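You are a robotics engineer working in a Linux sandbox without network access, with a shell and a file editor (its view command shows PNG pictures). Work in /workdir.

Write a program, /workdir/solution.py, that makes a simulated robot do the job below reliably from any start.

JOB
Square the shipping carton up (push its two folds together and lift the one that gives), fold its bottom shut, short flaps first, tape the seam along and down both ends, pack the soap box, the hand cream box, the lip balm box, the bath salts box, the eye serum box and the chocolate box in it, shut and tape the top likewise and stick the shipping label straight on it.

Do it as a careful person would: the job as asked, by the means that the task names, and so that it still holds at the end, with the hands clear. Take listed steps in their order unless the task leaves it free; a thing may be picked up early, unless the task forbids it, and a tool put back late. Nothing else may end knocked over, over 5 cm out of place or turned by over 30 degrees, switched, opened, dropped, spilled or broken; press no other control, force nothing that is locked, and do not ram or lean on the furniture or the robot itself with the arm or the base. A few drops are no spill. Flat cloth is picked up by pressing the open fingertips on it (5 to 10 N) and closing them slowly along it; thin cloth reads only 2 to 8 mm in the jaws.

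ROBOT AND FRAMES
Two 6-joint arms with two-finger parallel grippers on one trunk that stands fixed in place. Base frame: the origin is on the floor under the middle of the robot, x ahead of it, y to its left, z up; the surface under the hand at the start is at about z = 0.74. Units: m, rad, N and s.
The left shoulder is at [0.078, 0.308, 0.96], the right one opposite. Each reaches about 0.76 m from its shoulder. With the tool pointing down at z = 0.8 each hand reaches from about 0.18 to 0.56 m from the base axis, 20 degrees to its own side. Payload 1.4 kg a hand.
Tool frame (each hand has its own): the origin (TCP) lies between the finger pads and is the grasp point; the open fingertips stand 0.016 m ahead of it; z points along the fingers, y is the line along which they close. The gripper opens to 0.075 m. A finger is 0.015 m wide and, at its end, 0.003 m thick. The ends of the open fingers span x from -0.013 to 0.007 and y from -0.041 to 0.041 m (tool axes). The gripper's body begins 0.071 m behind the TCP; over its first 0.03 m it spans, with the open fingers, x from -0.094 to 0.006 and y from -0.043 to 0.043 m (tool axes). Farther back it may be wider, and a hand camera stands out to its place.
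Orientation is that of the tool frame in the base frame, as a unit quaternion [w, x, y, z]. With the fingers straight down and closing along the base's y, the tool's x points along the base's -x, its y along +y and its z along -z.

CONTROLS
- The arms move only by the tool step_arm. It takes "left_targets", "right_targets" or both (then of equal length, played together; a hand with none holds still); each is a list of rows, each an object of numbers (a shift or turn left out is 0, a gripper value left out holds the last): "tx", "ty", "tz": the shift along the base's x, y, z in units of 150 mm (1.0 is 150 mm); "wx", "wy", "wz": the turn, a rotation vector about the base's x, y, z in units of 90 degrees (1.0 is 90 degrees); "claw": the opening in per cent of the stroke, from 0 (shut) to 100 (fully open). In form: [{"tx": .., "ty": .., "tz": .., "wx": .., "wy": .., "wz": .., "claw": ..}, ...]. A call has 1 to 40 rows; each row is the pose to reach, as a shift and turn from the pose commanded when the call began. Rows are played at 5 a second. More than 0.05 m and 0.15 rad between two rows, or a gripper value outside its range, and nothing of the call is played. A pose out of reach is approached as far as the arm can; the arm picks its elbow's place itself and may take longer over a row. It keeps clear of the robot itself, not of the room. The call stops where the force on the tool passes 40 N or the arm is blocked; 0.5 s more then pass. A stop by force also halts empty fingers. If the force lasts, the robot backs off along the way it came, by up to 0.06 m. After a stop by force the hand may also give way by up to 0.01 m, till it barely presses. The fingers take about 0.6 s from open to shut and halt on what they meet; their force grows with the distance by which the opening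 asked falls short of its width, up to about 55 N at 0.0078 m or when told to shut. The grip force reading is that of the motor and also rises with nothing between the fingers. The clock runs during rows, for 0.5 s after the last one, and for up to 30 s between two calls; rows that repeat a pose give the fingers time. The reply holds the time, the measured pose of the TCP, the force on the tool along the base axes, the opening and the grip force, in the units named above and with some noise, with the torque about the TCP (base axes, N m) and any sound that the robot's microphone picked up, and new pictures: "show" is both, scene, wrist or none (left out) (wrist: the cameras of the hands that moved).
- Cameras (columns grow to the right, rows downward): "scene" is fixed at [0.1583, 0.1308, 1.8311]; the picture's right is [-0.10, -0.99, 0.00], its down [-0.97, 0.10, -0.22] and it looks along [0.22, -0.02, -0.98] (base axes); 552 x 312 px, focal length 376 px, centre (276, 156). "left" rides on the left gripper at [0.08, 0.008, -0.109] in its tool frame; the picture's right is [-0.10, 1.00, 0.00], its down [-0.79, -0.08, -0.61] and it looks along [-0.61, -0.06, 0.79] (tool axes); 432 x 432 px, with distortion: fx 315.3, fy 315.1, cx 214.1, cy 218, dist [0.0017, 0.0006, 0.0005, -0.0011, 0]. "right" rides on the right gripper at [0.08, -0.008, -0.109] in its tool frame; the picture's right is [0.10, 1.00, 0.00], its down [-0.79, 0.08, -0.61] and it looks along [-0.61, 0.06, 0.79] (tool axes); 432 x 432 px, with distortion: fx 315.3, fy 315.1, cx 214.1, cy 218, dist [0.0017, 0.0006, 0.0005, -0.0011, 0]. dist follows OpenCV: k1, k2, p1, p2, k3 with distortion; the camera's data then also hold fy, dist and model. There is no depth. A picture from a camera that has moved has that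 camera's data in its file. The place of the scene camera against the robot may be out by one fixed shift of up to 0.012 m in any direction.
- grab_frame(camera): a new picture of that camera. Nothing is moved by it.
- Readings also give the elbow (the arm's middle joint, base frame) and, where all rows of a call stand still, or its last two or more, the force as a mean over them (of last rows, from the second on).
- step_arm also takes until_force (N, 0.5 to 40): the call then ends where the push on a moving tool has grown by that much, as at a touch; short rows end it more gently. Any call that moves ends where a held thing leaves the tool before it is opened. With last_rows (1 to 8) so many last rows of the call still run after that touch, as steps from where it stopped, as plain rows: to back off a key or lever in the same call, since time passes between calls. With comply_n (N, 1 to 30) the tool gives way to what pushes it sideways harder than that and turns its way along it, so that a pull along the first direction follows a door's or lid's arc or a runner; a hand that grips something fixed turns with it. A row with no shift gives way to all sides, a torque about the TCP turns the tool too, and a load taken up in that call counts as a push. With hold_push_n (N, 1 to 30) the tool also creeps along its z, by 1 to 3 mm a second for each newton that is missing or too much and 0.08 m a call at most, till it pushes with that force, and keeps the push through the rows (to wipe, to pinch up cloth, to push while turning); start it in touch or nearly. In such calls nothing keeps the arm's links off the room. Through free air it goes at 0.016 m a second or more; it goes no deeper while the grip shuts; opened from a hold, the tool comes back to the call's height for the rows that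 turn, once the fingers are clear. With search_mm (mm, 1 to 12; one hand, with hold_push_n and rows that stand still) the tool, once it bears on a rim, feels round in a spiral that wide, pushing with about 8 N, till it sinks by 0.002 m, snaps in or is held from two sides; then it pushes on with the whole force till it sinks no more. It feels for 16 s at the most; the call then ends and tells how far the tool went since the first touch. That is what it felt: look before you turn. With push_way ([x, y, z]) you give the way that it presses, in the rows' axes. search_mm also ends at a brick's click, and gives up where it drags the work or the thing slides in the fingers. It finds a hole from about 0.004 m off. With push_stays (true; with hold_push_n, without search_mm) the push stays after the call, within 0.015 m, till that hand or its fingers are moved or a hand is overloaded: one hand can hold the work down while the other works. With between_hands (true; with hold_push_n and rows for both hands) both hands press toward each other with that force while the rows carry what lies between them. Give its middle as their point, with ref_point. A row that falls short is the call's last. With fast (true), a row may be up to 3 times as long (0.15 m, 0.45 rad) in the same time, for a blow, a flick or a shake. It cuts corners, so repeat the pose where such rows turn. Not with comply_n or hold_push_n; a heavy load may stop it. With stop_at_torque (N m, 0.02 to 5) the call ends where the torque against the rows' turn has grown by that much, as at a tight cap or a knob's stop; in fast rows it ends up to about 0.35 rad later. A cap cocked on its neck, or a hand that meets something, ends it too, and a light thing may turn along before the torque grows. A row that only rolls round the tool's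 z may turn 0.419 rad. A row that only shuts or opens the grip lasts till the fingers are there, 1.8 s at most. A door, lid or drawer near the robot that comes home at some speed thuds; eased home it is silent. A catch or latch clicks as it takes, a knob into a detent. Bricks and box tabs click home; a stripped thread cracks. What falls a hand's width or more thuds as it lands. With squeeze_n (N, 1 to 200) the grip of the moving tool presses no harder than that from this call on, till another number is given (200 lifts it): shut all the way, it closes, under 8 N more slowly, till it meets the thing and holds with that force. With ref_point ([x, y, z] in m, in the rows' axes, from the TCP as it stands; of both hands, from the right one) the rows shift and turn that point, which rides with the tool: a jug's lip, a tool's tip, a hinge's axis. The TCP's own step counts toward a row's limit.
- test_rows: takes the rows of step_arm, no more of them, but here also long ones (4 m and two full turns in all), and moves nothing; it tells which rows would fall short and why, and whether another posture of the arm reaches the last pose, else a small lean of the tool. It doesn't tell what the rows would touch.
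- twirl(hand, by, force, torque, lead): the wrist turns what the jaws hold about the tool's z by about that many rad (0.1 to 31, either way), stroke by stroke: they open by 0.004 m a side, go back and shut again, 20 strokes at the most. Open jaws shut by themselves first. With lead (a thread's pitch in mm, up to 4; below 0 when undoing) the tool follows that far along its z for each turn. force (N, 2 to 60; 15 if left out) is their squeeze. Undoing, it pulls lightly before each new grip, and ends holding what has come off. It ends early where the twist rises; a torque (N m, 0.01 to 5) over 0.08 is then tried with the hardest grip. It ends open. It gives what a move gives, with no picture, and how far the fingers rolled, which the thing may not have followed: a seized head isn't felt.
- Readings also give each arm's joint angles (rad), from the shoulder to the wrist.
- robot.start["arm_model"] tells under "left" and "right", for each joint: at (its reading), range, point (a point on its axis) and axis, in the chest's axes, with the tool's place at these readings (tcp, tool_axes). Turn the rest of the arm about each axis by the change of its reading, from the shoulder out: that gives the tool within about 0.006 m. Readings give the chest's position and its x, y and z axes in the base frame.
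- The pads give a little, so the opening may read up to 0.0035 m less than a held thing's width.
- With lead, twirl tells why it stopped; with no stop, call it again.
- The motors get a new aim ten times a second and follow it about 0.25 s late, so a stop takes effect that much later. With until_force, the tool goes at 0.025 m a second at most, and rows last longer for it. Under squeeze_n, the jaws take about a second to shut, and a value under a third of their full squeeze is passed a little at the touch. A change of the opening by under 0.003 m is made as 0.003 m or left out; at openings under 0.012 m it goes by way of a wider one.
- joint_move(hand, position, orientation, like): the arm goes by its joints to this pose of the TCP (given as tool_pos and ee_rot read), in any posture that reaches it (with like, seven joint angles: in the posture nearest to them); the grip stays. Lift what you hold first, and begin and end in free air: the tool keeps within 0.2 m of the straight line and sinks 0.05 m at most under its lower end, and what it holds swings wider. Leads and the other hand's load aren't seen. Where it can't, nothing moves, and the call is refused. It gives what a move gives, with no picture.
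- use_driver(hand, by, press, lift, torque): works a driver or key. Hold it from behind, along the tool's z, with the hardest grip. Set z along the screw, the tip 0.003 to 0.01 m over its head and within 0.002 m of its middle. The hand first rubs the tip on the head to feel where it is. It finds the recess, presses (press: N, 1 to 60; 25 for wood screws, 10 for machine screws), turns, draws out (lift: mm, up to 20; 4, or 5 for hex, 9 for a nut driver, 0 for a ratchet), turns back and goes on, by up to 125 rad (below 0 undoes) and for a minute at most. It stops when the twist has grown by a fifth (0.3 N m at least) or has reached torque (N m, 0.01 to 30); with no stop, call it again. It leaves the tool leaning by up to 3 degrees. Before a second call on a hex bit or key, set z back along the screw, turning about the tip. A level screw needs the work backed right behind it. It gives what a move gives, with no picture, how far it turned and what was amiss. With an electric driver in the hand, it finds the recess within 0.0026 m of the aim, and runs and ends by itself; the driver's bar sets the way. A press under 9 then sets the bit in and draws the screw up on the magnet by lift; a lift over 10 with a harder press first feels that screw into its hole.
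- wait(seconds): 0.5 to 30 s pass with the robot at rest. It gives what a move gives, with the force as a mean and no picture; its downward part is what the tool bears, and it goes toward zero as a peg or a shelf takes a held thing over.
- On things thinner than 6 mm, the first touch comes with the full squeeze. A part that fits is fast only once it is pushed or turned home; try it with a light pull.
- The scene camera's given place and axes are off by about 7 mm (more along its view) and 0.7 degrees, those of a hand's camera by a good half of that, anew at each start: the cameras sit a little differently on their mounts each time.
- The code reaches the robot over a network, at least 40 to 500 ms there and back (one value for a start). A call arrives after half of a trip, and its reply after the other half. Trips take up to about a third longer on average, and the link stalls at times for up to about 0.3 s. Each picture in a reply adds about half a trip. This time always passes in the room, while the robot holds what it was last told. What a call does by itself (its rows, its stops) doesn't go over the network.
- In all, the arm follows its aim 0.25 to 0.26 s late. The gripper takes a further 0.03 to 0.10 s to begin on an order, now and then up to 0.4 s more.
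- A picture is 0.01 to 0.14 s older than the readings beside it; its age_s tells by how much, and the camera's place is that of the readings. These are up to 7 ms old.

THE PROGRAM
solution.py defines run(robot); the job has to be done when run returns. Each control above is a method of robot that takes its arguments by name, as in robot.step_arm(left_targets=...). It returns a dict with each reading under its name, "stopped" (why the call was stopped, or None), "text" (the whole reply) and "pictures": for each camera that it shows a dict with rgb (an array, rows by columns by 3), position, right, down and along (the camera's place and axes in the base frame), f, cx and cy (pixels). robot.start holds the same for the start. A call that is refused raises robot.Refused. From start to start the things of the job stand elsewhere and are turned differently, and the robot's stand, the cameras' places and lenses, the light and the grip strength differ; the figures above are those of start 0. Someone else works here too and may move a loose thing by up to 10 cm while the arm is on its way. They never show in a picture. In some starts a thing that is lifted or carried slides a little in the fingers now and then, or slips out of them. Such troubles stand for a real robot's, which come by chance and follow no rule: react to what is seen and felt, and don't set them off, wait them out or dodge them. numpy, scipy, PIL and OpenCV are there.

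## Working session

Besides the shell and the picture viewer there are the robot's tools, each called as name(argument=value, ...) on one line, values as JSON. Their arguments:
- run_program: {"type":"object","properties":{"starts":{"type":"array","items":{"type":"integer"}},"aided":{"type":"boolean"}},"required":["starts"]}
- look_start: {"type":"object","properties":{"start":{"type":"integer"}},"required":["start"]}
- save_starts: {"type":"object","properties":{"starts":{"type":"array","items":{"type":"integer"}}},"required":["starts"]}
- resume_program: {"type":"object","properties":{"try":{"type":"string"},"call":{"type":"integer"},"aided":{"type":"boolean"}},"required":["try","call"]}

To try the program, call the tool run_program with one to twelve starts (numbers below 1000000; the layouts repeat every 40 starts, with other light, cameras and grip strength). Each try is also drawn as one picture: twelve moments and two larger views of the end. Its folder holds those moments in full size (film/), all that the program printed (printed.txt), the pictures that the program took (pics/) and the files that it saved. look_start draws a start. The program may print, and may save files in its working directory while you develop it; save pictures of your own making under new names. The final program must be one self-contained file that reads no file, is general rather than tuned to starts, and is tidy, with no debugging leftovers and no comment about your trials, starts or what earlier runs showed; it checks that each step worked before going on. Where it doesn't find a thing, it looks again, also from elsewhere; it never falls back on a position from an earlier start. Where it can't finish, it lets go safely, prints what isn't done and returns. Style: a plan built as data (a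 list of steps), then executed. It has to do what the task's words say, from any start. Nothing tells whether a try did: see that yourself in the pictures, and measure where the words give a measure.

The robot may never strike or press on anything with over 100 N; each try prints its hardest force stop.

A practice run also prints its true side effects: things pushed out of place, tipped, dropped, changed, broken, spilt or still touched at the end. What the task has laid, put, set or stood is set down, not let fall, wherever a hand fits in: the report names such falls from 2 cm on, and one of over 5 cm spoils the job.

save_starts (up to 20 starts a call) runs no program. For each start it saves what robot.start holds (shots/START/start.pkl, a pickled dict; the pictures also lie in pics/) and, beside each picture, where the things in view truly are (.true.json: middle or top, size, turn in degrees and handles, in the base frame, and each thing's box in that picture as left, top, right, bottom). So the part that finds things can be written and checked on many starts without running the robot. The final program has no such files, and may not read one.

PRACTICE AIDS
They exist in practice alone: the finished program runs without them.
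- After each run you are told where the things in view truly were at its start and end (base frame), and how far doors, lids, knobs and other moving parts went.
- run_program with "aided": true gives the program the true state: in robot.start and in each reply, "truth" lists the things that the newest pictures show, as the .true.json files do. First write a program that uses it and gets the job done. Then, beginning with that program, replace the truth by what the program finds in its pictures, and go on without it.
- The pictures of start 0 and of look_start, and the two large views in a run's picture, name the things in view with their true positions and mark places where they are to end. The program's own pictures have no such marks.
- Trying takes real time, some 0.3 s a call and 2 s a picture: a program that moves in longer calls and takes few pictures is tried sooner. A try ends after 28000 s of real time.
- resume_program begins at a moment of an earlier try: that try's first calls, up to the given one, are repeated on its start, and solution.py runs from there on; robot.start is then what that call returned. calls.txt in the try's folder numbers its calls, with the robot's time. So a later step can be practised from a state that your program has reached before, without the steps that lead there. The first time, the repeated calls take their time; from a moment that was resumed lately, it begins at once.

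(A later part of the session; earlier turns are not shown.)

View /tmp/m.png

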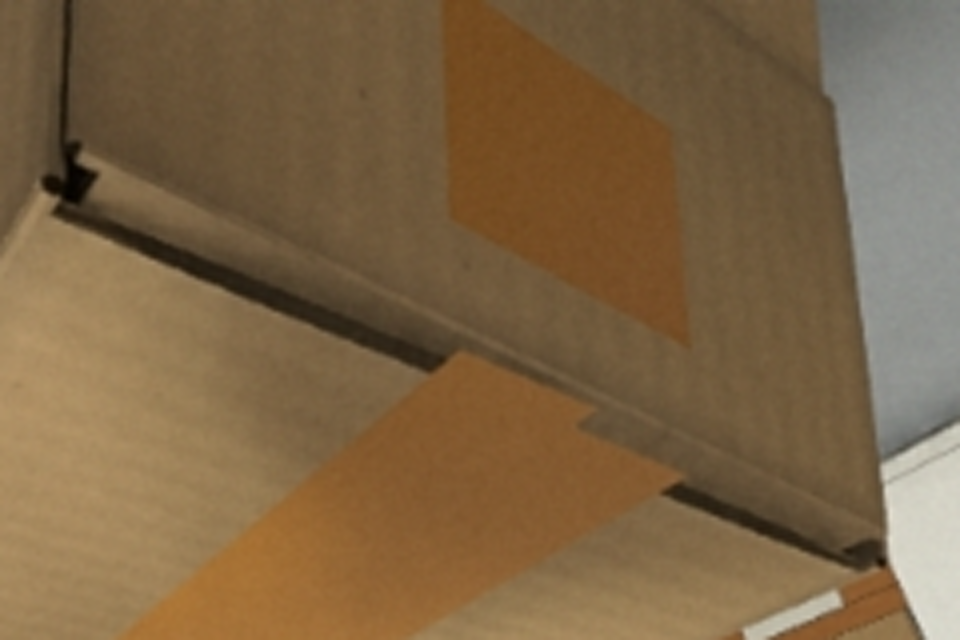

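```bash
cd /workdir; ls dev; wc -l dev/*.py
```

```text
_res.py
aik.py
crop.py
dry.py
e1.py
e10.py
e11.py
e12.py
e13.py
e14.py
e15.py
e16.py
e17.py
e18.py
e19.py
e2.py
e20.py
e21.py
e22.py
e23.py
e24.py
e3.py
e4.py
e5.py
e6.py
e7.py
e8.py
e9.py
geo.py
last.sh
lib0.py
lib1.py
lib2.py
mk.sh
mont.py
pe.py
r2.py
r3.py
reach.py
res.py
t0.py
    1 dev/_res.py
    1 dev/aik.py
    8 dev/crop.py
   48 dev/dry.py
   17 dev/e1.py
   23 dev/e10.py
   21 dev/e11.py
   14 dev/e12.py
    5 dev/e13.py
   21 dev/e14.py
   15 dev/e15.py
   49 dev/e16.py
    8 dev/e17.py
   15 dev/e18.py
   13 dev/e19.py
   22 dev/e2.py
   14 dev/e20.py
   26 dev/e21.py
   19 dev/e22.py
   34 dev/e23.py
   11 dev/e24.py
   16 dev/e3.py
   16 dev/e4.py
   20 dev/e5.py
    5 dev/e6.py
   14 dev/e7.py
   16 dev/e8.py
   29 dev/e9.py
   20 dev/geo.py
  283 dev/lib0.py
   78 dev/lib1.py
   40 dev/lib2.py
   11 dev/mont.py
   20 dev/pe.py
   26 dev/r2.py
   17 dev/r3.py
   21 dev/reach.py
   12 dev/res.py
   15 dev/t0.py
 1044 total
```

```bash
cd /workdir/dev; cat lib0.py
```

```text
import math, time
import numpy as np
import cv2
from scipy.spatial.transform import Rotation as Rot

MODEL = {'arm_model': {'left': {'at': [-0.09041, 0.15795, 0.0, 1.75493, 1.22819, 1.58371, -0.09669], 'range': [[-2.58309, 3.01942], [-1.53589, 2.05949], [0.0, 0.0], [0.03491, 3.05433], [-1.53589, 1.53589], [0.03491, 3.10669], [-2.05949, 2.05949]], 'point': [[0.06, 0.3, -0.0409], [0.0799, 0.3018, 0.0], [0.0799, 0.3018, 0.0], [0.1213, 0.3055, 0.2607], [0.3712, 0.3282, 0.2351], [0.4105, 0.3318, 0.1611], [0.3712, 0.3287, 0.1258]], 'axis': [[0.0, 0.0, -1.0], [-0.0902, 0.9959, 0.0], [0.0, 0.0, 0.0], [-0.0902, 0.9959, 0.0], [-0.0902, 0.9959, 0.0], [0.9959, 0.0902, 0.0005], [0.0006, -0.013, 0.9999]], 'slides': [False, False, False, False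, False, False, False], 'tcp': [0.3271, 0.3306, -0.0052], 'tool_axes': [[-1.0, 0.0064, 0.0007], [0.0064, 0.9999, 0.013], [-0.0006, 0.013, -0.9999]]}, 'right': {'at': [0.78976, 0.33807, 0.0, 1.52751, 1.27479, 1.57272, 0.78697], 'range': [[-2.58309, 3.01942], [-1.53589, 2.05949], [0.0, 0.0], [0.03491, 3.05433], [-1.53589, 1.53589], [0.03491, 3.10669], [-2.05949, 2.05949]], 'point': [[0.06, -0.3, -0.0409], [0.0741, -0.2858, 0.0], [0.0741, -0.2858, 0.0], [0.1357, -0.2236, 0.2491], [0.313, -0.0447, 0.2353], [0.3409, -0.0166, 0.1613], [0.3132, -0.0447, 0.126]], 'axis': [[0.0, 0.0, 1.0], [-0.7102, 0.704, 0.0], [0.0, 0.0, 0.0], [-0.7102, 0.704, 0.0], [-0.7102, 0.704, 0.0], [-0.704, -0.7102, -0.0012], [0.0022, -0.0005, -1.0]], 'slides': [False, False, False, False, False, False, False], 'tcp': [0.2695, -0.0449, -0.0051], 'tool_axes': [[-1.0, -0.0028, -0.0022], [-0.0028, 1.0, -0.0005], [0.0022, -0.0005, -1.0]]}}, 'chest position': [-0.0, 0.0, 0.9602]}
KP = np.array([80, 80, 80, 10, 10, 10.0])
HANDS = ("left", "right")
def V(*a): return np.array(a, float)
def unit(v):
    v = np.asarray(v, float); return v / (np.linalg.norm(v) + 1e-12)
def rotv(v): return Rot.from_rotvec(np.asarray(v, float)).as_matrix()
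def logr(R): return Rot.from_matrix(R).as_rotvec()
def quat_to_R(q): return Rot.from_quat([q[1], q[2], q[3], q[0]]).as_matrix()
def R_to_quat(R):
    x, y, z, w = Rot.from_matrix(R).as_quat(); return [float(w), float(x), float(y), float(z)]
def frame(z, x=None, y=None):
    z = unit(z)
    if x is not None:
        x = unit(np.asarray(x, float) - z * np.dot(x, z)); y = np.cross(z, x)
    else:
        y = unit(np.asarray(y, float) - z * np.dot(y, z)); x = np.cross(y, z)
    return np.stack([x, y, z], 1)
def Rz(deg): return rotv([0, 0, math.radians(deg)])
def Ry(deg): return rotv([0, math.radians(deg), 0])
def Rx(deg): return rotv([math.radians(deg), 0, 0])
DOWN = frame([0, 0, -1], x=[-1, 0, 0])

def rodr(a, t):
    K = np.array([[0, -a[2], a[1]], [a[2], 0, -a[0]], [-a[1], a[0], 0]])
    return np.eye(3) + math.sin(t) * K + (1 - math.cos(t)) * K @ K

L1, L2, OFF, L3, LZ, LX, R0, ZS = 0.264, 0.2523, -0.240, 0.074, 0.1664, 0.044, 0.02, 0.9602
LIM = np.array([[-2.583, 3.019], [-1.536, 2.059], [0.035, 3.054], [-1.536, 1.536], [0.035, 3.107], [-2.059, 2.059]])
def aik(h, p, R):
    """joint angles and margin (rad; negative = out of range or reach)"""
    sg = 1 if h == 'right' else -1
    W = p - LZ * R[:, 2] - LX * R[:, 0] - V(0.06, -0.3 * sg, ZS)
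    az = math.atan2(W[1], W[0]); er = V(math.cos(az), math.sin(az), 0); et = V(-er[1], er[0], 0)
    z = R[:, 2]; b = math.asin(max(-1, min(1, z @ et))); phi = math.atan2(z @ er, -z[2])
    if phi < -2: phi += 2 * math.pi
    x0 = -(math.cos(phi) * er + math.sin(phi) * V(0, 0, 1)); c = math.atan2(R[:, 0] @ np.cross(z, x0), R[:, 0] @ x0)
    r = math.hypot(W[0], W[1]) - R0 - L3 * math.sin(phi); hh = W[2] + L3 * math.cos(phi)
    d = math.hypot(r, hh); ce = (d * d - L1 * L1 - L2 * L2) / (2 * L1 * L2)
    e = math.acos(max(-1, min(1, ce)))
    q2 = math.atan2(r, hh) - math.atan2(L2 * math.sin(e), L1 + L2 * math.cos(e)); q3 = e - OFF
    q = V(az * sg, q2, q3, math.pi - phi - q2 - q3, math.pi / 2 - sg * b, sg * c)
    m = min(np.minimum(q - LIM[:, 0], LIM[:, 1] - q).min(), (L1 + L2 - 0.003 - d) * 10)
    return q, m
class Kin:
    IDX = [0, 1, 3, 4, 5, 6]
    def __init__(s, start, hand):
        m = start["arm_model"][hand]
        c = np.array(start["chest position"]); 
        s.at = np.array(m["at"])[s.IDX]; s.lim = np.array(m["range"])[s.IDX]
        s.pt = np.array(m["point"])[s.IDX] + c
        s.ax = np.array([unit(a) for a in np.array(m["axis"])[s.IDX]])
        s.p0 = np.array(m["tcp"]) + c
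        s.R0 = Rot.from_matrix(np.array(m["tool_axes"]).T).as_matrix()
    def fk(s, q, full=False):
        R = np.eye(3); t = np.zeros(3); P = []; A = []
        for i in range(6):
            P.append(R @ s.pt[i] + t); A.append(R @ s.ax[i])
            r = rodr(s.ax[i], q[i] - s.at[i])
            t = t + R @ (s.pt[i] - r @ s.pt[i]); R = R @ r
        p = R @ s.p0 + t
        if full: return p, R @ s.R0, np.array(P), np.array(A)
        return p, R @ s.R0
    def jac(s, q):
        p, R, P, A = s.fk(q, True)
        return np.vstack([np.cross(A, p - P).T, A.T])
    def ik(s, p, R, q0, n=60):
        q = np.array(q0, float)
        for _ in range(n):
            pp, RR, P, A = s.fk(q, True)
            e = np.r_[p - pp, 0.2 * logr(R @ RR.T)]
            if e @ e < 1e-9: break
            J = np.vstack([np.cross(A, pp - P).T, 0.2 * A.T])
            dq = J.T @ np.linalg.solve(J @ J.T + 1e-4 * np.eye(6), e)
            dq *= min(1, 0.5 / (np.abs(dq).max() + 1e-9))
            q = np.clip(q + dq, s.lim[:, 0], s.lim[:, 1])
        return q, float(np.linalg.norm(e))
    def margin(s, q): return float(np.minimum(q - s.lim[:, 0], s.lim[:, 1] - q).min())

class Bot:
    def __init__(s, robot):
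        s.r = robot; s.last = robot.start; s.n = 0
        s.kin = {h: Kin(robot.start if "arm_model" in robot.start else MODEL, h) for h in HANDS}
        s.cmd = {h: s.pose(h) for h in HANDS}
        if "RES" in globals():
            s.n = RES["n"]; s.cmd = {h: (np.array(p), Rot.from_matrix(R).as_matrix()) for h, (p, R) in RES["cmd"].items()}
    def pose(s, h): return np.array(s.last[h + "_tool_pos"]), quat_to_R(s.last[h + "_ee_rot"])
    def q(s, h): return np.array(s.last[h + "_joint angles"])[Kin.IDX]
    def force(s, h): return np.array(s.last[h + "_contact_force"])
    def take(s, rep):
        s.n += 1
        s.last = {**s.last, **rep}; return rep
    def log(s):
        import pickle
        with open("log.pkl", "ab") as f:
            pickle.dump(dict(n=s.n, cmd=dict(s.cmd), **{k: v for k, v in s.last.items() if k != "pictures"}), f)
    def bias(s, h, p, R, F, at=None, M=(0, 0, 0)):
        """pose to command so that the tool stands at p, R while it exerts F at the point 'at'"""
        k = s.kin[h]; q, m = aik(h, np.array(p, float), R)
        if m < 0: print('  bias IK', h, np.round(p, 3), q.round(2), round(m, 2))
        F = np.array(F, float); M = np.array(M, float) + (np.cross(np.array(at) - p, F) if at is not None else 0)
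        p0, R0_ = k.fk(q); p1, R1 = k.fk(q + k.jac(q).T @ np.r_[F, M] / KP)
        return np.array(p) + p1 - p0, R1 @ R0_.T @ R
    def play(s, paths, **kw):
        """paths: hand -> list of (p, R, claw)"""
        n = max(len(p) for p in paths.values())
        if s.kin:
            for h, path in paths.items():
                q = s.q(h)
                for j, (p, R, c) in enumerate(path):
                    q, e = aik(h, p, R)
                    if e < 0:
                        print(f"  IK! {h} row {j}/{len(path)} e={e:.4f} p={p.round(3)} q={q.round(2)}"); break
        for i in range(0, n, 40):
            a = {}
            for h, path in paths.items():
                path = (path + [path[-1]] * (n - len(path)))[i:i + 40]
                p0, R0 = s.cmd[h]; rows = []
                for p, R, c in path:
                    t = (p - p0) / 0.15; w = logr(R @ R0.T) / (math.pi / 2)
                    row = dict(zip(("tx", "ty", "tz", "wx", "wy", "wz"), map(float, np.r_[t, w])))
                    if c is not None: row["claw"] = float(c)
                    rows.append(row)
                a[h + "_targets"] = rows
            rep = s.take(s.r.step_arm(**a, **kw))
            for h, path in paths.items():
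                pp = (path + [path[-1]] * (n - len(path)))[i:i + 40][-1]
                s.cmd[h] = (pp[0], pp[1])
            extra = [l for l in rep["text"].split("\n") if not l.startswith(("t:", "left_", "right_", "left joints", "right joints", "chest", "truth", "stops so far"))]
            if extra: print(f"  [{s.n}] NOTE", [e[:110] for e in extra])
            if rep["stopped"] or any("short" in l or "reach" in l for l in extra):
                for h in (HANDS if rep["stopped"] else paths): s.cmd[h] = s.pose(h)
                break
        s.log()
        return rep
    def line(s, a, b, step=0.03, rstep=0.12, claw=None, n=None):
        (p0, R0), (p1, R1) = a, b
        w = logr(R1 @ R0.T)
        n = n or max(1, math.ceil(np.linalg.norm(p1 - p0) / step), math.ceil(np.linalg.norm(w) / rstep))
        return [(p0 + (p1 - p0) * k / n, rotv(w * k / n) @ R0, claw) for k in range(1, n + 1)]
    def go(s, step=0.03, claw=None, kw={}, **tg):
        paths = {}
        for h, way in tg.items():
            if isinstance(way, tuple): way = [way]
            cur = s.cmd[h]; path = []
            for p, R in way:
                b = (np.array(p, float), cur[1] if R is None else R)
                path += s.line(cur, b, step, claw=claw); cur = b
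            paths[h] = path
        return s.play(paths, **kw)
    def grab(s, cam):
        rep = s.take(s.r.grab_frame(camera=cam)); return rep["pictures"][cam]
    def show(s, tag="", hands=HANDS):
        for h in hands:
            p, R = s.pose(h); pc, Rc = s.cmd[h]
            print(f"[{s.n}] {tag} t={s.last['t']:.1f} {h[0]} p={p.round(4)} err={((p-pc)*1000).round(1)} rerr={np.degrees(logr(R@Rc.T)).round(1)} F={s.force(h)} op={s.last[h+'_opening']} q={s.q(h).round(2)}")
    def truth(s, name):
        for t in s.last.get("truth", []):
            if t["name"] == name: return t
    def grip(s, h, claw, n=4, **kw):
        p, R = s.cmd[h]
        return s.play({h: [(p, R, claw)] * n}, **kw)
    def settle(s, h, p, R, n=2):
        for _ in range(n):
            pm, Rm = s.pose(h); pc, Rc = s.cmd[h]
            s.go(**{h: (pc + (p - pm), R @ Rm.T @ Rc)})
def cam_pose(hand, eye, at, up):
    """tool pose that puts the hand camera at eye looking at 'at' with picture-up 'up'"""
    sg = 1 if hand == "right" else -1
    along = unit([-0.61, 0.06 * sg, 0.79]); down = unit([-0.79, 0.08 * sg, -0.61])
    C = frame(along, y=down)
    W = frame(np.array(at) - np.array(eye), y=-np.array(up, float))
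    R = W @ C.T
    return np.array(eye) - R @ V(0.08, -0.008 * sg, -0.109), R
def carton_state(b):
    out = []; head = ""
    for t in b.last.get("truth", []):
        n = t["name"]
        if n == "shipping carton": head = f"C{t['centre']} yaw {t['yaw']} tilt {t['tilt']}"
        elif n.startswith("shipping carton") and "now" in t:
            w = n.split()[2:4]
            out.append(w[0][0].upper() + w[1][0] + f"={t['now']:g}")
    return " ".join([head] + sorted(out))
def snap(b, tag="", cam="scene"):
    b.grab(cam); print(f"[{b.n}] {tag}:", carton_state(b))
def brief(b, tag="", hands=HANDS):
    s = f"[{b.n}] {tag} t={b.last['t']:.0f}"
    for h in hands:
        p, R = b.pose(h); pc, Rc = b.cmd[h]
        s += f" | {h[0]} {p.round(3)} e{((p-pc)*1000).round(0)} r{np.degrees(logr(R@Rc.T)).round(0)} F{b.force(h).round(0)} op{b.last[h+'_opening']*1000:.0f}"
    print(s.replace(". ", " ").replace(".]", "]"))
np.set_printoptions(suppress=True, linewidth=200)
class Finger:
    """a hand used as a pusher: tip = point in tool frame"""
    def __init__(s, b, h, R, T=(0, 0, 0.016)): s.b, s.h, s.R, s.T = b, h, R, np.array(T, float)
    def __call__(s, tip, F=(0, 0, 0), R=None):
        R = s.R if R is None else R
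        return s.b.bias(s.h, np.array(tip, float) - R @ s.T, R, F, tip)
    def at(s):
        p, R = s.b.pose(s.h); return p + R @ s.T
    def go(s, *tips, F=(0, 0, 0), step=0.03, **k): return s.b.go(step=step, **{s.h: [s(t, F) for t in tips]}, **k)

def hover(F, tip, n=2):
    """bring the measured tip to 'tip' by correcting the command"""
    b = F.b
    for _ in range(n):
        e = np.array(tip) - F.at()
        if np.linalg.norm(e) < 0.0012: break
        p, R = b.cmd[F.h]; b.go(**{F.h: (p + e, R)})
def shift(b, h, *ds, step=0.01, **k):
    p, R = b.cmd[h]
    return b.go(step=step, **{h: [(p + np.array(d, float), R) for d in ds]}, **k)
def sync(b, ps, step=0.012, claw=None, **kw):
    """both hands through the same list of waypoints, in step"""
    path = {h: [] for h in ps[0]}; cur = dict(b.cmd)
    for p in ps:
        st = p.get("step", step); hs = [h for h in HANDS if h in p]
        n = max(len(b.line(cur[h], p[h], st)) for h in hs)
        for h in hs: path[h] += b.line(cur[h], p[h], n=n, claw=p.get("claw", claw)); cur[h] = p[h]
    return b.play({h: v for h, v in path.items() if h in HANDS}, **kw)
def wall_angle(b):
    for t in b.last.get("truth", []):
        if t["name"].endswith(("left wall", "right wall")): return t["now"]
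        if t["name"].endswith("back wall"): return 180 - t["now"]
def afk(h, q):
    sg = 1 if h == 'right' else -1
    az = q[0] * sg; phi = math.pi - q[1] - q[2] - q[3]; b = (math.pi / 2 - q[4]) * sg; c = q[5] * sg
    er = V(math.cos(az), math.sin(az), 0); et = V(-er[1], er[0], 0); ez = V(0, 0, 1)
    z = math.cos(b) * (math.sin(phi) * er - math.cos(phi) * ez) + math.sin(b) * et
    x0 = -(math.cos(phi) * er + math.sin(phi) * ez); x = math.cos(c) * x0 + math.sin(c) * np.cross(z, x0)
    e = q[2] + OFF
    r = R0 + L1 * math.sin(q[1]) + L2 * math.sin(q[1] + e) + L3 * math.sin(phi); hh = L1 * math.cos(q[1]) + L2 * math.cos(q[1] + e) - L3 * math.cos(phi)
    return V(0.06, -0.3 * sg, ZS) + r * er + hh * ez + LZ * z + LX * x, np.stack([x, np.cross(z, x), z], 1)
def jline(h, a, b, step=0.035, rstep=0.12, claw=None):
    qa, qb = aik(h, *a)[0], aik(h, *b)[0]
    for n in range(1, 200):
        P = [afk(h, qa + (qb - qa) * k / n) for k in range(n + 1)]
        if all(np.linalg.norm(u[0] - v[0]) < step and np.linalg.norm(logr(u[1] @ v[1].T)) < rstep for u, v in zip(P, P[1:])): break
    return [(p, R, claw) for p, R in P[1:-1]] + [(b[0], b[1], claw)]
def jgo(b, claw=None, **tg):
    return b.play({h: jline(h, b.cmd[h], t, claw=claw) for h, t in tg.items()})
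ROLLER = V(0.141, -0.05, 0); GRIP = V(-0.06, -0.018, -0.004); COM = V(0.01, 0, 0)
def gunR(U, sig=90):
    u = V(0, math.cos(math.radians(U)), math.sin(math.radians(U))); w = V(-1, 0, 0)
    return Rz(sig - 90) @ np.stack([u, np.cross(w, u), w], 1)
class Gun:
    def __init__(s, b, T, grip=GRIP): s.b, s.T, s.g = b, T, grip
    def __call__(s, at, G, ref=ROLLER, F=(0, 0, 0), wt=4.6):
        o = np.array(at) - G @ ref; p = o + G @ s.g; F = np.array(F, float); W = V(0, 0, wt)
        return s.b.bias('right', p, G @ s.T, F + W, M=np.cross(o + G @ COM - p, W) + np.cross(np.array(at) - p, F))
    def at(s, ref=ROLLER):
        p, R = s.b.pose('right'); return p + R @ s.T.T @ (ref - s.g)
def look_pose(hand, eye, at, up=(0, 0, -1), off=20):
    sg = 1 if hand == "right" else -1
    along = unit([-0.61, 0.06 * sg, 0.79]); down = unit([-0.79, 0.08 * sg, -0.61]); a = math.radians(off)
    C = frame(along * math.cos(a) - down * math.sin(a), y=down)
    R = frame(np.array(at) - np.array(eye), y=-np.array(up, float)) @ C.T
    return np.array(eye) - R @ V(0.08, -0.008 * sg, -0.109), R
SIDE = {'left': 1, 'right': -1}
def turn(b, c0, yaw0, c1, yaw1, sense=1, p0=65, p1=-22, lean=52, roll=-80, F=6, half=0.1135, zc=0.90, look=None):
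    """c0: grip middle now, c1: grip middle after the quarter turn"""
    if sense < 0: p0, p1 = p1, p0
    def pose(c, yaw, pitch, F, out=0):
        Y = Rz(yaw); d = {}
        for h in HANDS:
            s = SIDE[h]; R = Y @ Ry(-pitch) @ Rx(-s * lean) @ Rz(-s * roll) @ DOWN
            d[h] = Finger(b, h, R, (0.004, 0, 0.016))(c + Y @ V(0, s * (half + out), 0), Y @ V(0, -s * F, 0))
        return d
    up = V(0, 0, 1)
    sync(b, [pose(c0 + 0.05 * up, yaw0, p0, 0, 0.07)], step=0.03, claw=0)
    sync(b, [dict(pose(c0, yaw0, p0, 0, 0.025), step=0.025), pose(c0, yaw0, p0, 0), pose(c0, yaw0, p0, F)]); brief(b, 'held'); look and look()
    ps = []
    for k in np.linspace(0, 1, 9):
        c = c0 + (c1 - c0) * k; a = math.radians(90 * k)
        c[2] += 0.012 + (zc - 0.012 - (c0[2] + c1[2]) / 2) * math.sin(2 * a) ** 0.7 * (0 < k < 1)
        ps.append(dict(pose(c, yaw0 + (yaw1 - yaw0) * k, p0 + (p1 - p0) * k, F), step=0.02))
    for pp in ([ps] if not look else [ps[:2], ps[2:4], ps[4:6], ps[6:8], ps[8:]]): sync(b, pp); brief(b, 'turned'); look and look()
    sync(b, [dict(pose(c1 - 0.006 * up, yaw1, p1, F), step=0.005), pose(c1 - 0.003 * up, yaw1, p1, 0), pose(c1, yaw1, p1, 0, 0.025)]); brief(b, 'down'); look and look()
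```

```bash
cd /workdir/dev; cat lib1.py; cat lib2.py; cat e24.py; cat e23.py
```

```text
def erect(b, c, yaw, goal, xo=-0.02, look=lambda *a: None):
    Y = Rz(yaw); P = lambda y, z: V(c[0], c[1], 0) + Y @ V(xo, y, z)
    L = Finger(b, 'left', Y @ Ry(-15) @ Rx(-35) @ DOWN); R = Finger(b, 'right', Y @ Ry(-20) @ Rx(6) @ DOWN)
    sync(b, [dict(left=L(P(0.128, 0.83)), right=R(P(-0.278, 0.83)), step=0.035), dict(left=L(P(0.128, 0.757)), right=R(P(-0.278, 0.757)), step=0.02), dict(left=L(P(0.128, 0.733)), right=R(P(-0.278, 0.733)), step=0.005)], claw=0)
    zl = L.at()[2]; zr = R.at()[2]
    def push(F, up, w=0):
        A, C = P(0.113, zl + up), P(-0.268, zr + 0.001); d = unit(C - A)
        return dict(left=L(A, F * d - V(0, 0, w)), right=R(C, -F * d - V(0, 0, 1)))
    sync(b, [dict(left=L(P(0.128, zl + 0.003)), right=R(P(-0.278, zr + 0.005))), push(3, 0, 2), push(21, 0, 2)])
    sync(b, [push(21, 0.022)], step=0.006)
    def hold(m, psi, span, rise, F, pl, pr, ll, lr, roll=0, hy=None):
        d = Rz(psi) @ V(0, span, rise); u = unit(d); Z = Rz(psi if hy is None else hy)
        return dict(left=L(m + d / 2, -F * u, R=Z @ Ry(-pl) @ Rx(-ll) @ Rz(roll) @ DOWN), right=R(m - d / 2, F * u, R=Z @ Ry(-pr) @ Rx(lr) @ Rz(-roll) @ DOWN))
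    m0 = P(-0.0775, 0); m1 = V(goal[0] + 0.01, goal[1], 0)
    def shape(al, be, F):
        a, e = math.radians(al), math.radians(be); k = min(1, max(0, (al + be - 35) / 100))
        A = V(0.2215 * math.cos(a) + 0.003, zl + 0.2215 * math.sin(a)); C = V(-0.149 * math.cos(e) - 0.006, zr - 0.004 + 0.149 * math.sin(e))
        m = m0 + (m1 - m0) * k + V(0, 0, (A[1] + C[1]) / 2)
        return hold(m, yaw * (1 - k), A[0] - C[0], A[1] - C[1], F, 15 - 10 * k, 20 - 15 * k, 35 + 10 * k, 6 + 39 * k)
    sync(b, [shape(11, 4, 21), shape(11, 12, 15), shape(10, 25, 11)], step=0.008)
    sync(b, [shape(15, 42, 7), shape(27, 58, 5), shape(38, 78, 5), shape(42, 93, 6), shape(42, 93, 8)], step=0.015); look('135')
    g = V(goal[0], goal[1], 0); air = lambda m, z, F, p, r, psi=0, span=0.16: hold(m + V(0, 0, z), psi, span, 0, F, p, p, 45, 45, r, psi * 0.45)
    sync(b, [air(m1, 0.92, 8, 5, 5), air(m1, 0.955, 8, 0, 30)], step=0.02)
    sync(b, [air(g, 0.955, 8, -8, 55)], step=0.02)
    sync(b, [air(g, 0.93, 8, -12, 70), air(g, 0.905, 8, -12, 78), air(g, 0.897, 8, -2, 84, 34)], step=0.02); look('air3')
    sync(b, [air(g, 0.88, 8, -2, 84, 34)], step=0.006)
    sync(b, [air(g, 0.883, 2, 0, 80, 34, 0.18), air(g, 0.883, 0, 10, 70, 34, 0.30), air(g, 0.89, 0, 15, 55, 26, 0.35)], step=0.012); look('free')
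def upright(b):
    for cam in ('scene', 'left', 'right'):
        b.grab(cam); T = {t['name'][16:]: t for t in b.last['truth'] if t['name'].startswith('shipping carton')}
        if '' in T and 'inside' in T:
            c = V(*T['inside']['top']); c[2] = T['']['centre'][2]; a = wall_angle(b) or 90; yaw = T['']['yaw'] + 90
            return c + Rz(yaw) @ V(0, -0.075 * math.cos(math.radians(a)), 0), (yaw + 90) % 180 - 90
def shorts(b, c, yaw, zh, look, angles=((0, 30), (60, 90), (115, 135)), r=0.052):
    Y = Rz(yaw); F = {h: Finger(b, h, DOWN) for h in HANDS}
    def pose(ph, f, out=0, up=0):
        a = math.radians(ph); d = {}
        for h in HANDS:
            s = SIDE[h]; n = V(0, s * math.cos(a), math.sin(a))
            tip = V(c[0], c[1], zh + up) + Y @ (V(0, s * (0.11 - r * math.sin(a)), r * math.cos(a)) + n * (0.006 + out))
            d[h] = F[h](tip, -f * Y @ n, R=Y @ Ry(-25 + 0.08 * ph) @ Rx(-s * np.interp(ph, [0, 90, 135], [45, 35, 27])) @ DOWN)
        return d
    sync(b, [dict(pose(0, 0, 0.05), step=0.03), pose(0, 0)], claw=0)
    for aa in angles: sync(b, [pose(a, 6) for a in aa]); look(aa)
    sync(b, [pose(a, 0) for a in (110, 80, 50, 20)] + [pose(0, 0, 0.04, 0.02)], step=0.02); look('off')
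def longs(b, c, yaw, zh, look):
    Y = Rz(yaw); F = {h: Finger(b, h, DOWN) for h in HANDS}; o = V(c[0], c[1], zh)
    def flap(h, ph, fx=0, dn=0, out=0, up=0, side=0):
        a = math.radians(ph); k = lambda *v: np.interp(ph, [0, 55, 90], v); s = SIDE[h]; n = V(s * math.cos(a), 0, math.sin(a)); r = k(0.058, 0.054, 0.048)
        tip = o + Y @ (V(s * (0.075 - r * math.sin(a)), s * side, up + r * math.cos(a)) + n * (0.01 + out))
        R = Ry(-k(18, 10, 10) - 60 * side) @ Rx(-k(52, 48, 40)) @ Rz(-25) if s > 0 else Ry(-k(50, 45, 35)) @ Rx(k(35, 30, 20))
        return F[h](tip, Y @ V(-s * fx, 0, -dn), R=Y @ R @ DOWN)
    def both(far, near, fx=0, dl=0, dr=0, **k): return dict(left=flap('left', far, fx, dl, **k), right=flap('right', near, fx, dr, **k))
    wall = lambda fx=0, out=0, up=0: F['right'](o + Y @ V(-0.083 - out, 0, up - 0.02), Y @ V(fx, 0, 0), R=Y @ Ry(-45) @ Rx(35) @ Rz(-35) @ DOWN)
    sync(b, [dict(both(0, 0, out=0.02, up=0.005, side=0.15), step=0.03), dict(both(0, 0, out=0.025, up=0.012), step=0.025)], claw=0)
    sync(b, [both(0, 0), both(5, 5, 5), both(22, 25, 7.5, 2, 3), both(22, 55, 5, 2, 7), both(18, 88, 1, 1, 8), both(15, 88, 0, 0, 10)]); look('near')
    b.take(b.r.wait(seconds=5))
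    sync(b, [both(12, 88), both(12, 60), both(12, 45, out=0.005), dict(left=flap('left', 12), right=wall(0, 0.02, 0.05)), dict(left=flap('left', 12), right=wall(0, 0.015)), dict(left=flap('left', 12), right=wall())], step=0.015); look('wall')
    for st in ([(25, 4, 2), (50, 5, 5)], [(70, 3, 7), (88, 0, 10)]):
        sync(b, [dict(left=flap('left', ph, fx, dn), right=wall(fx)) for ph, fx, dn in st]); look(st)
    b.take(b.r.wait(seconds=5))
    sync(b, [dict(left=flap('left', 88), right=wall()), dict(left=flap('left', 65), right=wall(0, 0.015)), dict(left=flap('left', 45, out=0.01), right=wall(0, 0.02, 0.03)), dict(left=flap('left', 45, out=0.02, side=0.13), right=wall(0, 0.03, 0.08), step=0.03)], step=0.012); look('off')
def take_gun(b, c0, yaw, c1=V(0.36, -0.22, 0.769)):
    G0 = Rz(yaw); up = V(0, 0, 1); T = Ry(-10) @ DOWN; g1 = V(-0.075, -0.018, -0.004); p = c0 + G0 @ g1
    jgo(b, right=(p + 0.16 * up, G0 @ T), claw=70)
    b.go(right=(p + 0.03 * up, G0 @ T)); b.go(right=(p, G0 @ T), step=0.01); b.grip('right', 0); brief(b, 'grip', ['right'])
    gun = Gun(b, T, g1); G1 = Rz(-42); O = V(0, 0, 0)
    b.go(right=[gun(c0 + 0.005 * up, G0, O), gun(c0 + 0.03 * up, G0, O), gun(c1 + 0.03 * up, G1, O)], step=0.015)
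    b.go(right=[gun(c1 + 0.002 * up, G1, O), gun(c1, G1, O, wt=0)], step=0.006); b.grip('right', 70)
    b.go(right=(b.cmd['right'][0] + 0.12 * up, None)); b.grab('scene'); t = b.truth('blue tape gun'); print(t)
    if t: c1 = V(*t['centre']); G1 = Rz(t['yaw'])
    T = Rz(180) @ DOWN; p = c1 + G1 @ GRIP
    jgo(b, right=(p + 0.12 * up, G1 @ T))
    b.go(right=(p + 0.02 * up, G1 @ T)); b.go(right=(p, G1 @ T), step=0.01); b.settle('right', p, G1 @ T, 1); b.grip('right', 0); brief(b, 'grip', ['right'])
    gun = Gun(b, T)
    b.go(right=[gun(c1 + 0.005 * up, G1, O), gun(c1 + 0.22 * up, G1, O)], step=0.02)
    jgo(b, right=gun(V(0.44, -0.22, 0.88), gunR(-95))); brief(b, 'up', ['right'])
    return gun
BUTT = V(-0.153, -0.018, 0)
def strip(b, gun, c, yaw, zt, look=lambda: None):
    Y = Rz(yaw); o = V(c[0], c[1], zt)
    def G(y, z, U, fy=0, fz=0, x=0, sg=0): return gun(o + Y @ V(x, y, z), gunR(U, 90 + yaw + sg), F=Y @ V(0, fy, fz), wt=4.3)
    at = lambda: Y.T @ (gun.at() - o)
    def st(tag, *ps, step=0.012, **kw):
        rep = b.go(right=list(ps), step=step, kw=kw); print(f'[{b.n}]', tag, 'roller', (at() * 1000).round(0), b.force('right').round(0))
        return 'snap' in rep['text']
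    L = Finger(b, 'left', Y @ Rx(-35) @ Rz(-90) @ DOWN)
    b.go(left=L(o + Y @ V(0, 0.05, 0.0), (0, -4, -24)), step=0.02)
    st('near', G(-0.14, -0.056, -40), step=0.02)
    st('wall', G(-0.115, -0.054, -40), G(-0.112, -0.054, -40, 7))
    st('up', G(-0.112, -0.012, -40, 7), step=0.01)
    st('roll', G(-0.112, -0.004, -44, 1), G(-0.112, 0.03, -75), G(-0.10, 0.035, -104), G(-0.08, 0.03, -104), G(-0.075, 0.018, -104), G(-0.07, 0.018, -104, 1, -8), G(-0.035, 0.018, -102, 2, -8))
    b.go(left=[L(o + Y @ V(0, 0.07, 0.0)), L(o + Y @ V(0, 0.12, 0.005)), L(o + Y @ V(-0.02, 0.29, 0.02))], step=0.03)
    st('roll', G(0.10, 0.018, -102, 2, -8), G(0.115, 0.02, -95), G(0.15, 0.02, -80), step=0.015)
    for z, U in ((0.0, -75), (-0.01, -70), (-0.02, -65)):
        if st('cut', G(0.15, z, U)): break
    look()
    st('away', G(0.16, 0.06, -85), step=0.02)
def spin(b, gun, c, yaw, goal, zt, look=lambda: None, F=6):
    """half a turn of the carton between the left fingertip and the gun's butt"""
    L = Finger(b, 'left', DOWN); z = zt - 0.028
    def pose(m, al, rho, f=0, up=0):
        d = Rz(al) @ V(0, 1, 0); m = V(m[0], m[1], z + up)
        RL = Rz(al * (0.6 if al > 0 else 0.3)) @ Ry(-18) @ Rx(-48) @ DOWN
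        G = Ry(-10 - 0.2 * al) @ Rz(-90 + 0.25 * al) @ Ry(-20)
        return dict(left=L(m + d * (rho + 0.003), -f * d, R=RL), right=gun(m - d * (rho + 0.006 * abs(math.sin(math.radians(al)))), G, BUTT, f * d, wt=4.3))
    p = pose(c, yaw, 0.16, 0, 0.06); jgo(b, right=p['right']); b.go(left=p['left'], claw=0)
    steps = [(c, yaw, 45, 0.1135, None), (goal, -45, 45, 0.0785, 10), (goal, -45, 0, 0.1135, -10)]
    for m, a0, a1, rho, corner in steps:
        ps = [dict(pose(m, a0, 0.15) if corner is None else pose(m, corner, 0.168), step=0.035)]
        ps += [dict(pose(m, a0, rho + 0.02), step=0.035), pose(m, a0, rho), pose(m, a0, rho, F)]
        ps += [dict(pose(m + (goal - m) * k, a0 + (a1 - a0) * k, rho, F), step=0.018) for k in np.linspace(0, 1, 7)[1:]]
        ps += [pose(goal, a1, rho), pose(goal, a1, rho + 0.02)]
        sync(b, ps); look()
    sync(b, [dict(pose(goal, 0, 0.165, 0, 0.06), step=0.03)])
def straddle(b, c, yaw, zt):
    Y = Rz(yaw); o = V(c[0], c[1], zt); L = Finger(b, 'left', Y @ Rx(-35) @ Rz(-90) @ DOWN)
    jgo(b, left=L(o + Y @ V(0, 0.08, 0.06)), claw=55); b.go(left=L(o + Y @ V(0, 0.05, 0.0)), step=0.015)
def run(robot):
    b = Bot(robot); c, yaw = V(0.447, 0.042, 0.864), 4; zt = 0.916; goal = V(0.42, -0.02, 0.864)
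    gun = Gun(b, Rz(180) @ DOWN)
    strip(b, gun, c, yaw, zt); snap(b)
    b.go(right=gun(V(0.44, -0.2, 1.0), gunR(-95)), step=0.04)
    spin(b, gun, c, yaw, goal, zt, lambda: snap(b))
    c, yaw = upright(b) or (goal, 0); print(c, yaw)
    jgo(b, right=gun(V(c[0], c[1] - 0.19, zt), gunR(-60))); straddle(b, c, yaw, zt)
    strip(b, gun, c, yaw, zt); snap(b)
    b.go(right=gun(V(0.44, -0.2, 1.0), gunR(-95)), step=0.04)
    o = V(c[0], c[1], zt); jgo(b, left=look_pose('left', o + V(-0.1, 0.27, 0.10), o + V(0, 0.1, -0.02))); b.grab('left')
def tape(b, gun, c, yaw, zt, look):
    Y = Rz(yaw); o = V(c[0], c[1], zt)
    def G(y, z, U, fy=0, fz=0, x=0, sg=0): return gun(o + Y @ V(x, y, z), gunR(U, 90 + yaw + sg), F=Y @ V(0, fy, fz), wt=4.3)
    at = lambda: Y.T @ (gun.at() - o)
    def st(tag, *ps, step=0.012, **kw):
        rep = b.go(right=list(ps), step=step, kw=kw); print(f'[{b.n}]', tag, 'roller', (at() * 1000).round(0), b.force('right').round(0))
        return 'snap' in rep['text']
    L = Finger(b, 'left', Y @ Rx(-35) @ Rz(-90) @ DOWN)
    b.go(left=L(o + Y @ V(0, 0.05, 0.0), (0, -4, -24)), step=0.02)
    st('near', G(-0.14, -0.042, -38), step=0.02)
    st('wall', G(-0.115, -0.04, -38), G(-0.112, -0.038, -38, 7))
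    st('up', G(-0.112, -0.006, -38, 7), step=0.008)
    st('over', G(-0.112, -0.004, -42, 1), G(-0.112, 0.03, -75), G(-0.10, 0.035, -104), G(-0.08, 0.03, -104))
    st('roll', G(-0.075, 0.018, -104), G(-0.07, 0.018, -104, 1, -8), G(-0.035, 0.018, -102, 2, -8))
    b.go(left=[L(o + Y @ V(0, 0.07, 0.0)), L(o + Y @ V(0, 0.12, 0.005)), L(o + Y @ V(-0.02, 0.25, 0.02))], step=0.025)
    jgo(b, left=look_pose('left', o + Y @ V(-0.03, 0.40, 0.03), o + Y @ V(0, 0.12, -0.02)))
    st('roll', G(0.10, 0.018, -102, 2, -8, sg=5))
    st('out', G(0.125, 0.022, -100, sg=8), G(0.19, 0.025, -97, sg=16)); look()
    st('down', G(0.19, -0.05, -97, sg=16)); look()
    for y in (0.175, 0.165, 0.155, 0.145, 0.135):
        if st('in', G(y, -0.05, -97, sg=12)): break
    look()
    st('away', G(0.19, -0.045, -97, sg=16), G(0.19, 0.08, -90, sg=16)); look()
def run(robot):
    b = Bot(robot); c, yaw = V(0.447, 0.042, 0.864), 4
    gun = Gun(b, Rz(180) @ DOWN)
    tape(b, gun, c, yaw, 0.916, lambda: b.grab('left'))
    O = V(0, 0, 0); up = V(0, 0, 1); c1 = V(0.36, -0.22, 0.769); G1 = Rz(-42)
    b.go(right=gun(V(0.44, -0.2, 1.0), gunR(-95)), step=0.04)
    jgo(b, right=gun(c1 + 0.22 * up, G1, O)); b.go(right=gun(c1 + 0.02 * up, G1, O), step=0.03)
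    b.go(right=[gun(c1 + 0.002 * up, G1, O), gun(c1, G1, O, wt=0)], step=0.006); b.grip('right', 70)
    b.go(right=(b.cmd['right'][0] + 0.12 * up, None)); snap(b); print(b.truth('blue tape gun'))
    o = V(0.447, 0.042, 0.916)
    jgo(b, left=look_pose('left', o + V(-0.13, 0.25, 0.10), o + V(0, 0.12, -0.02))); b.grab('left')
```

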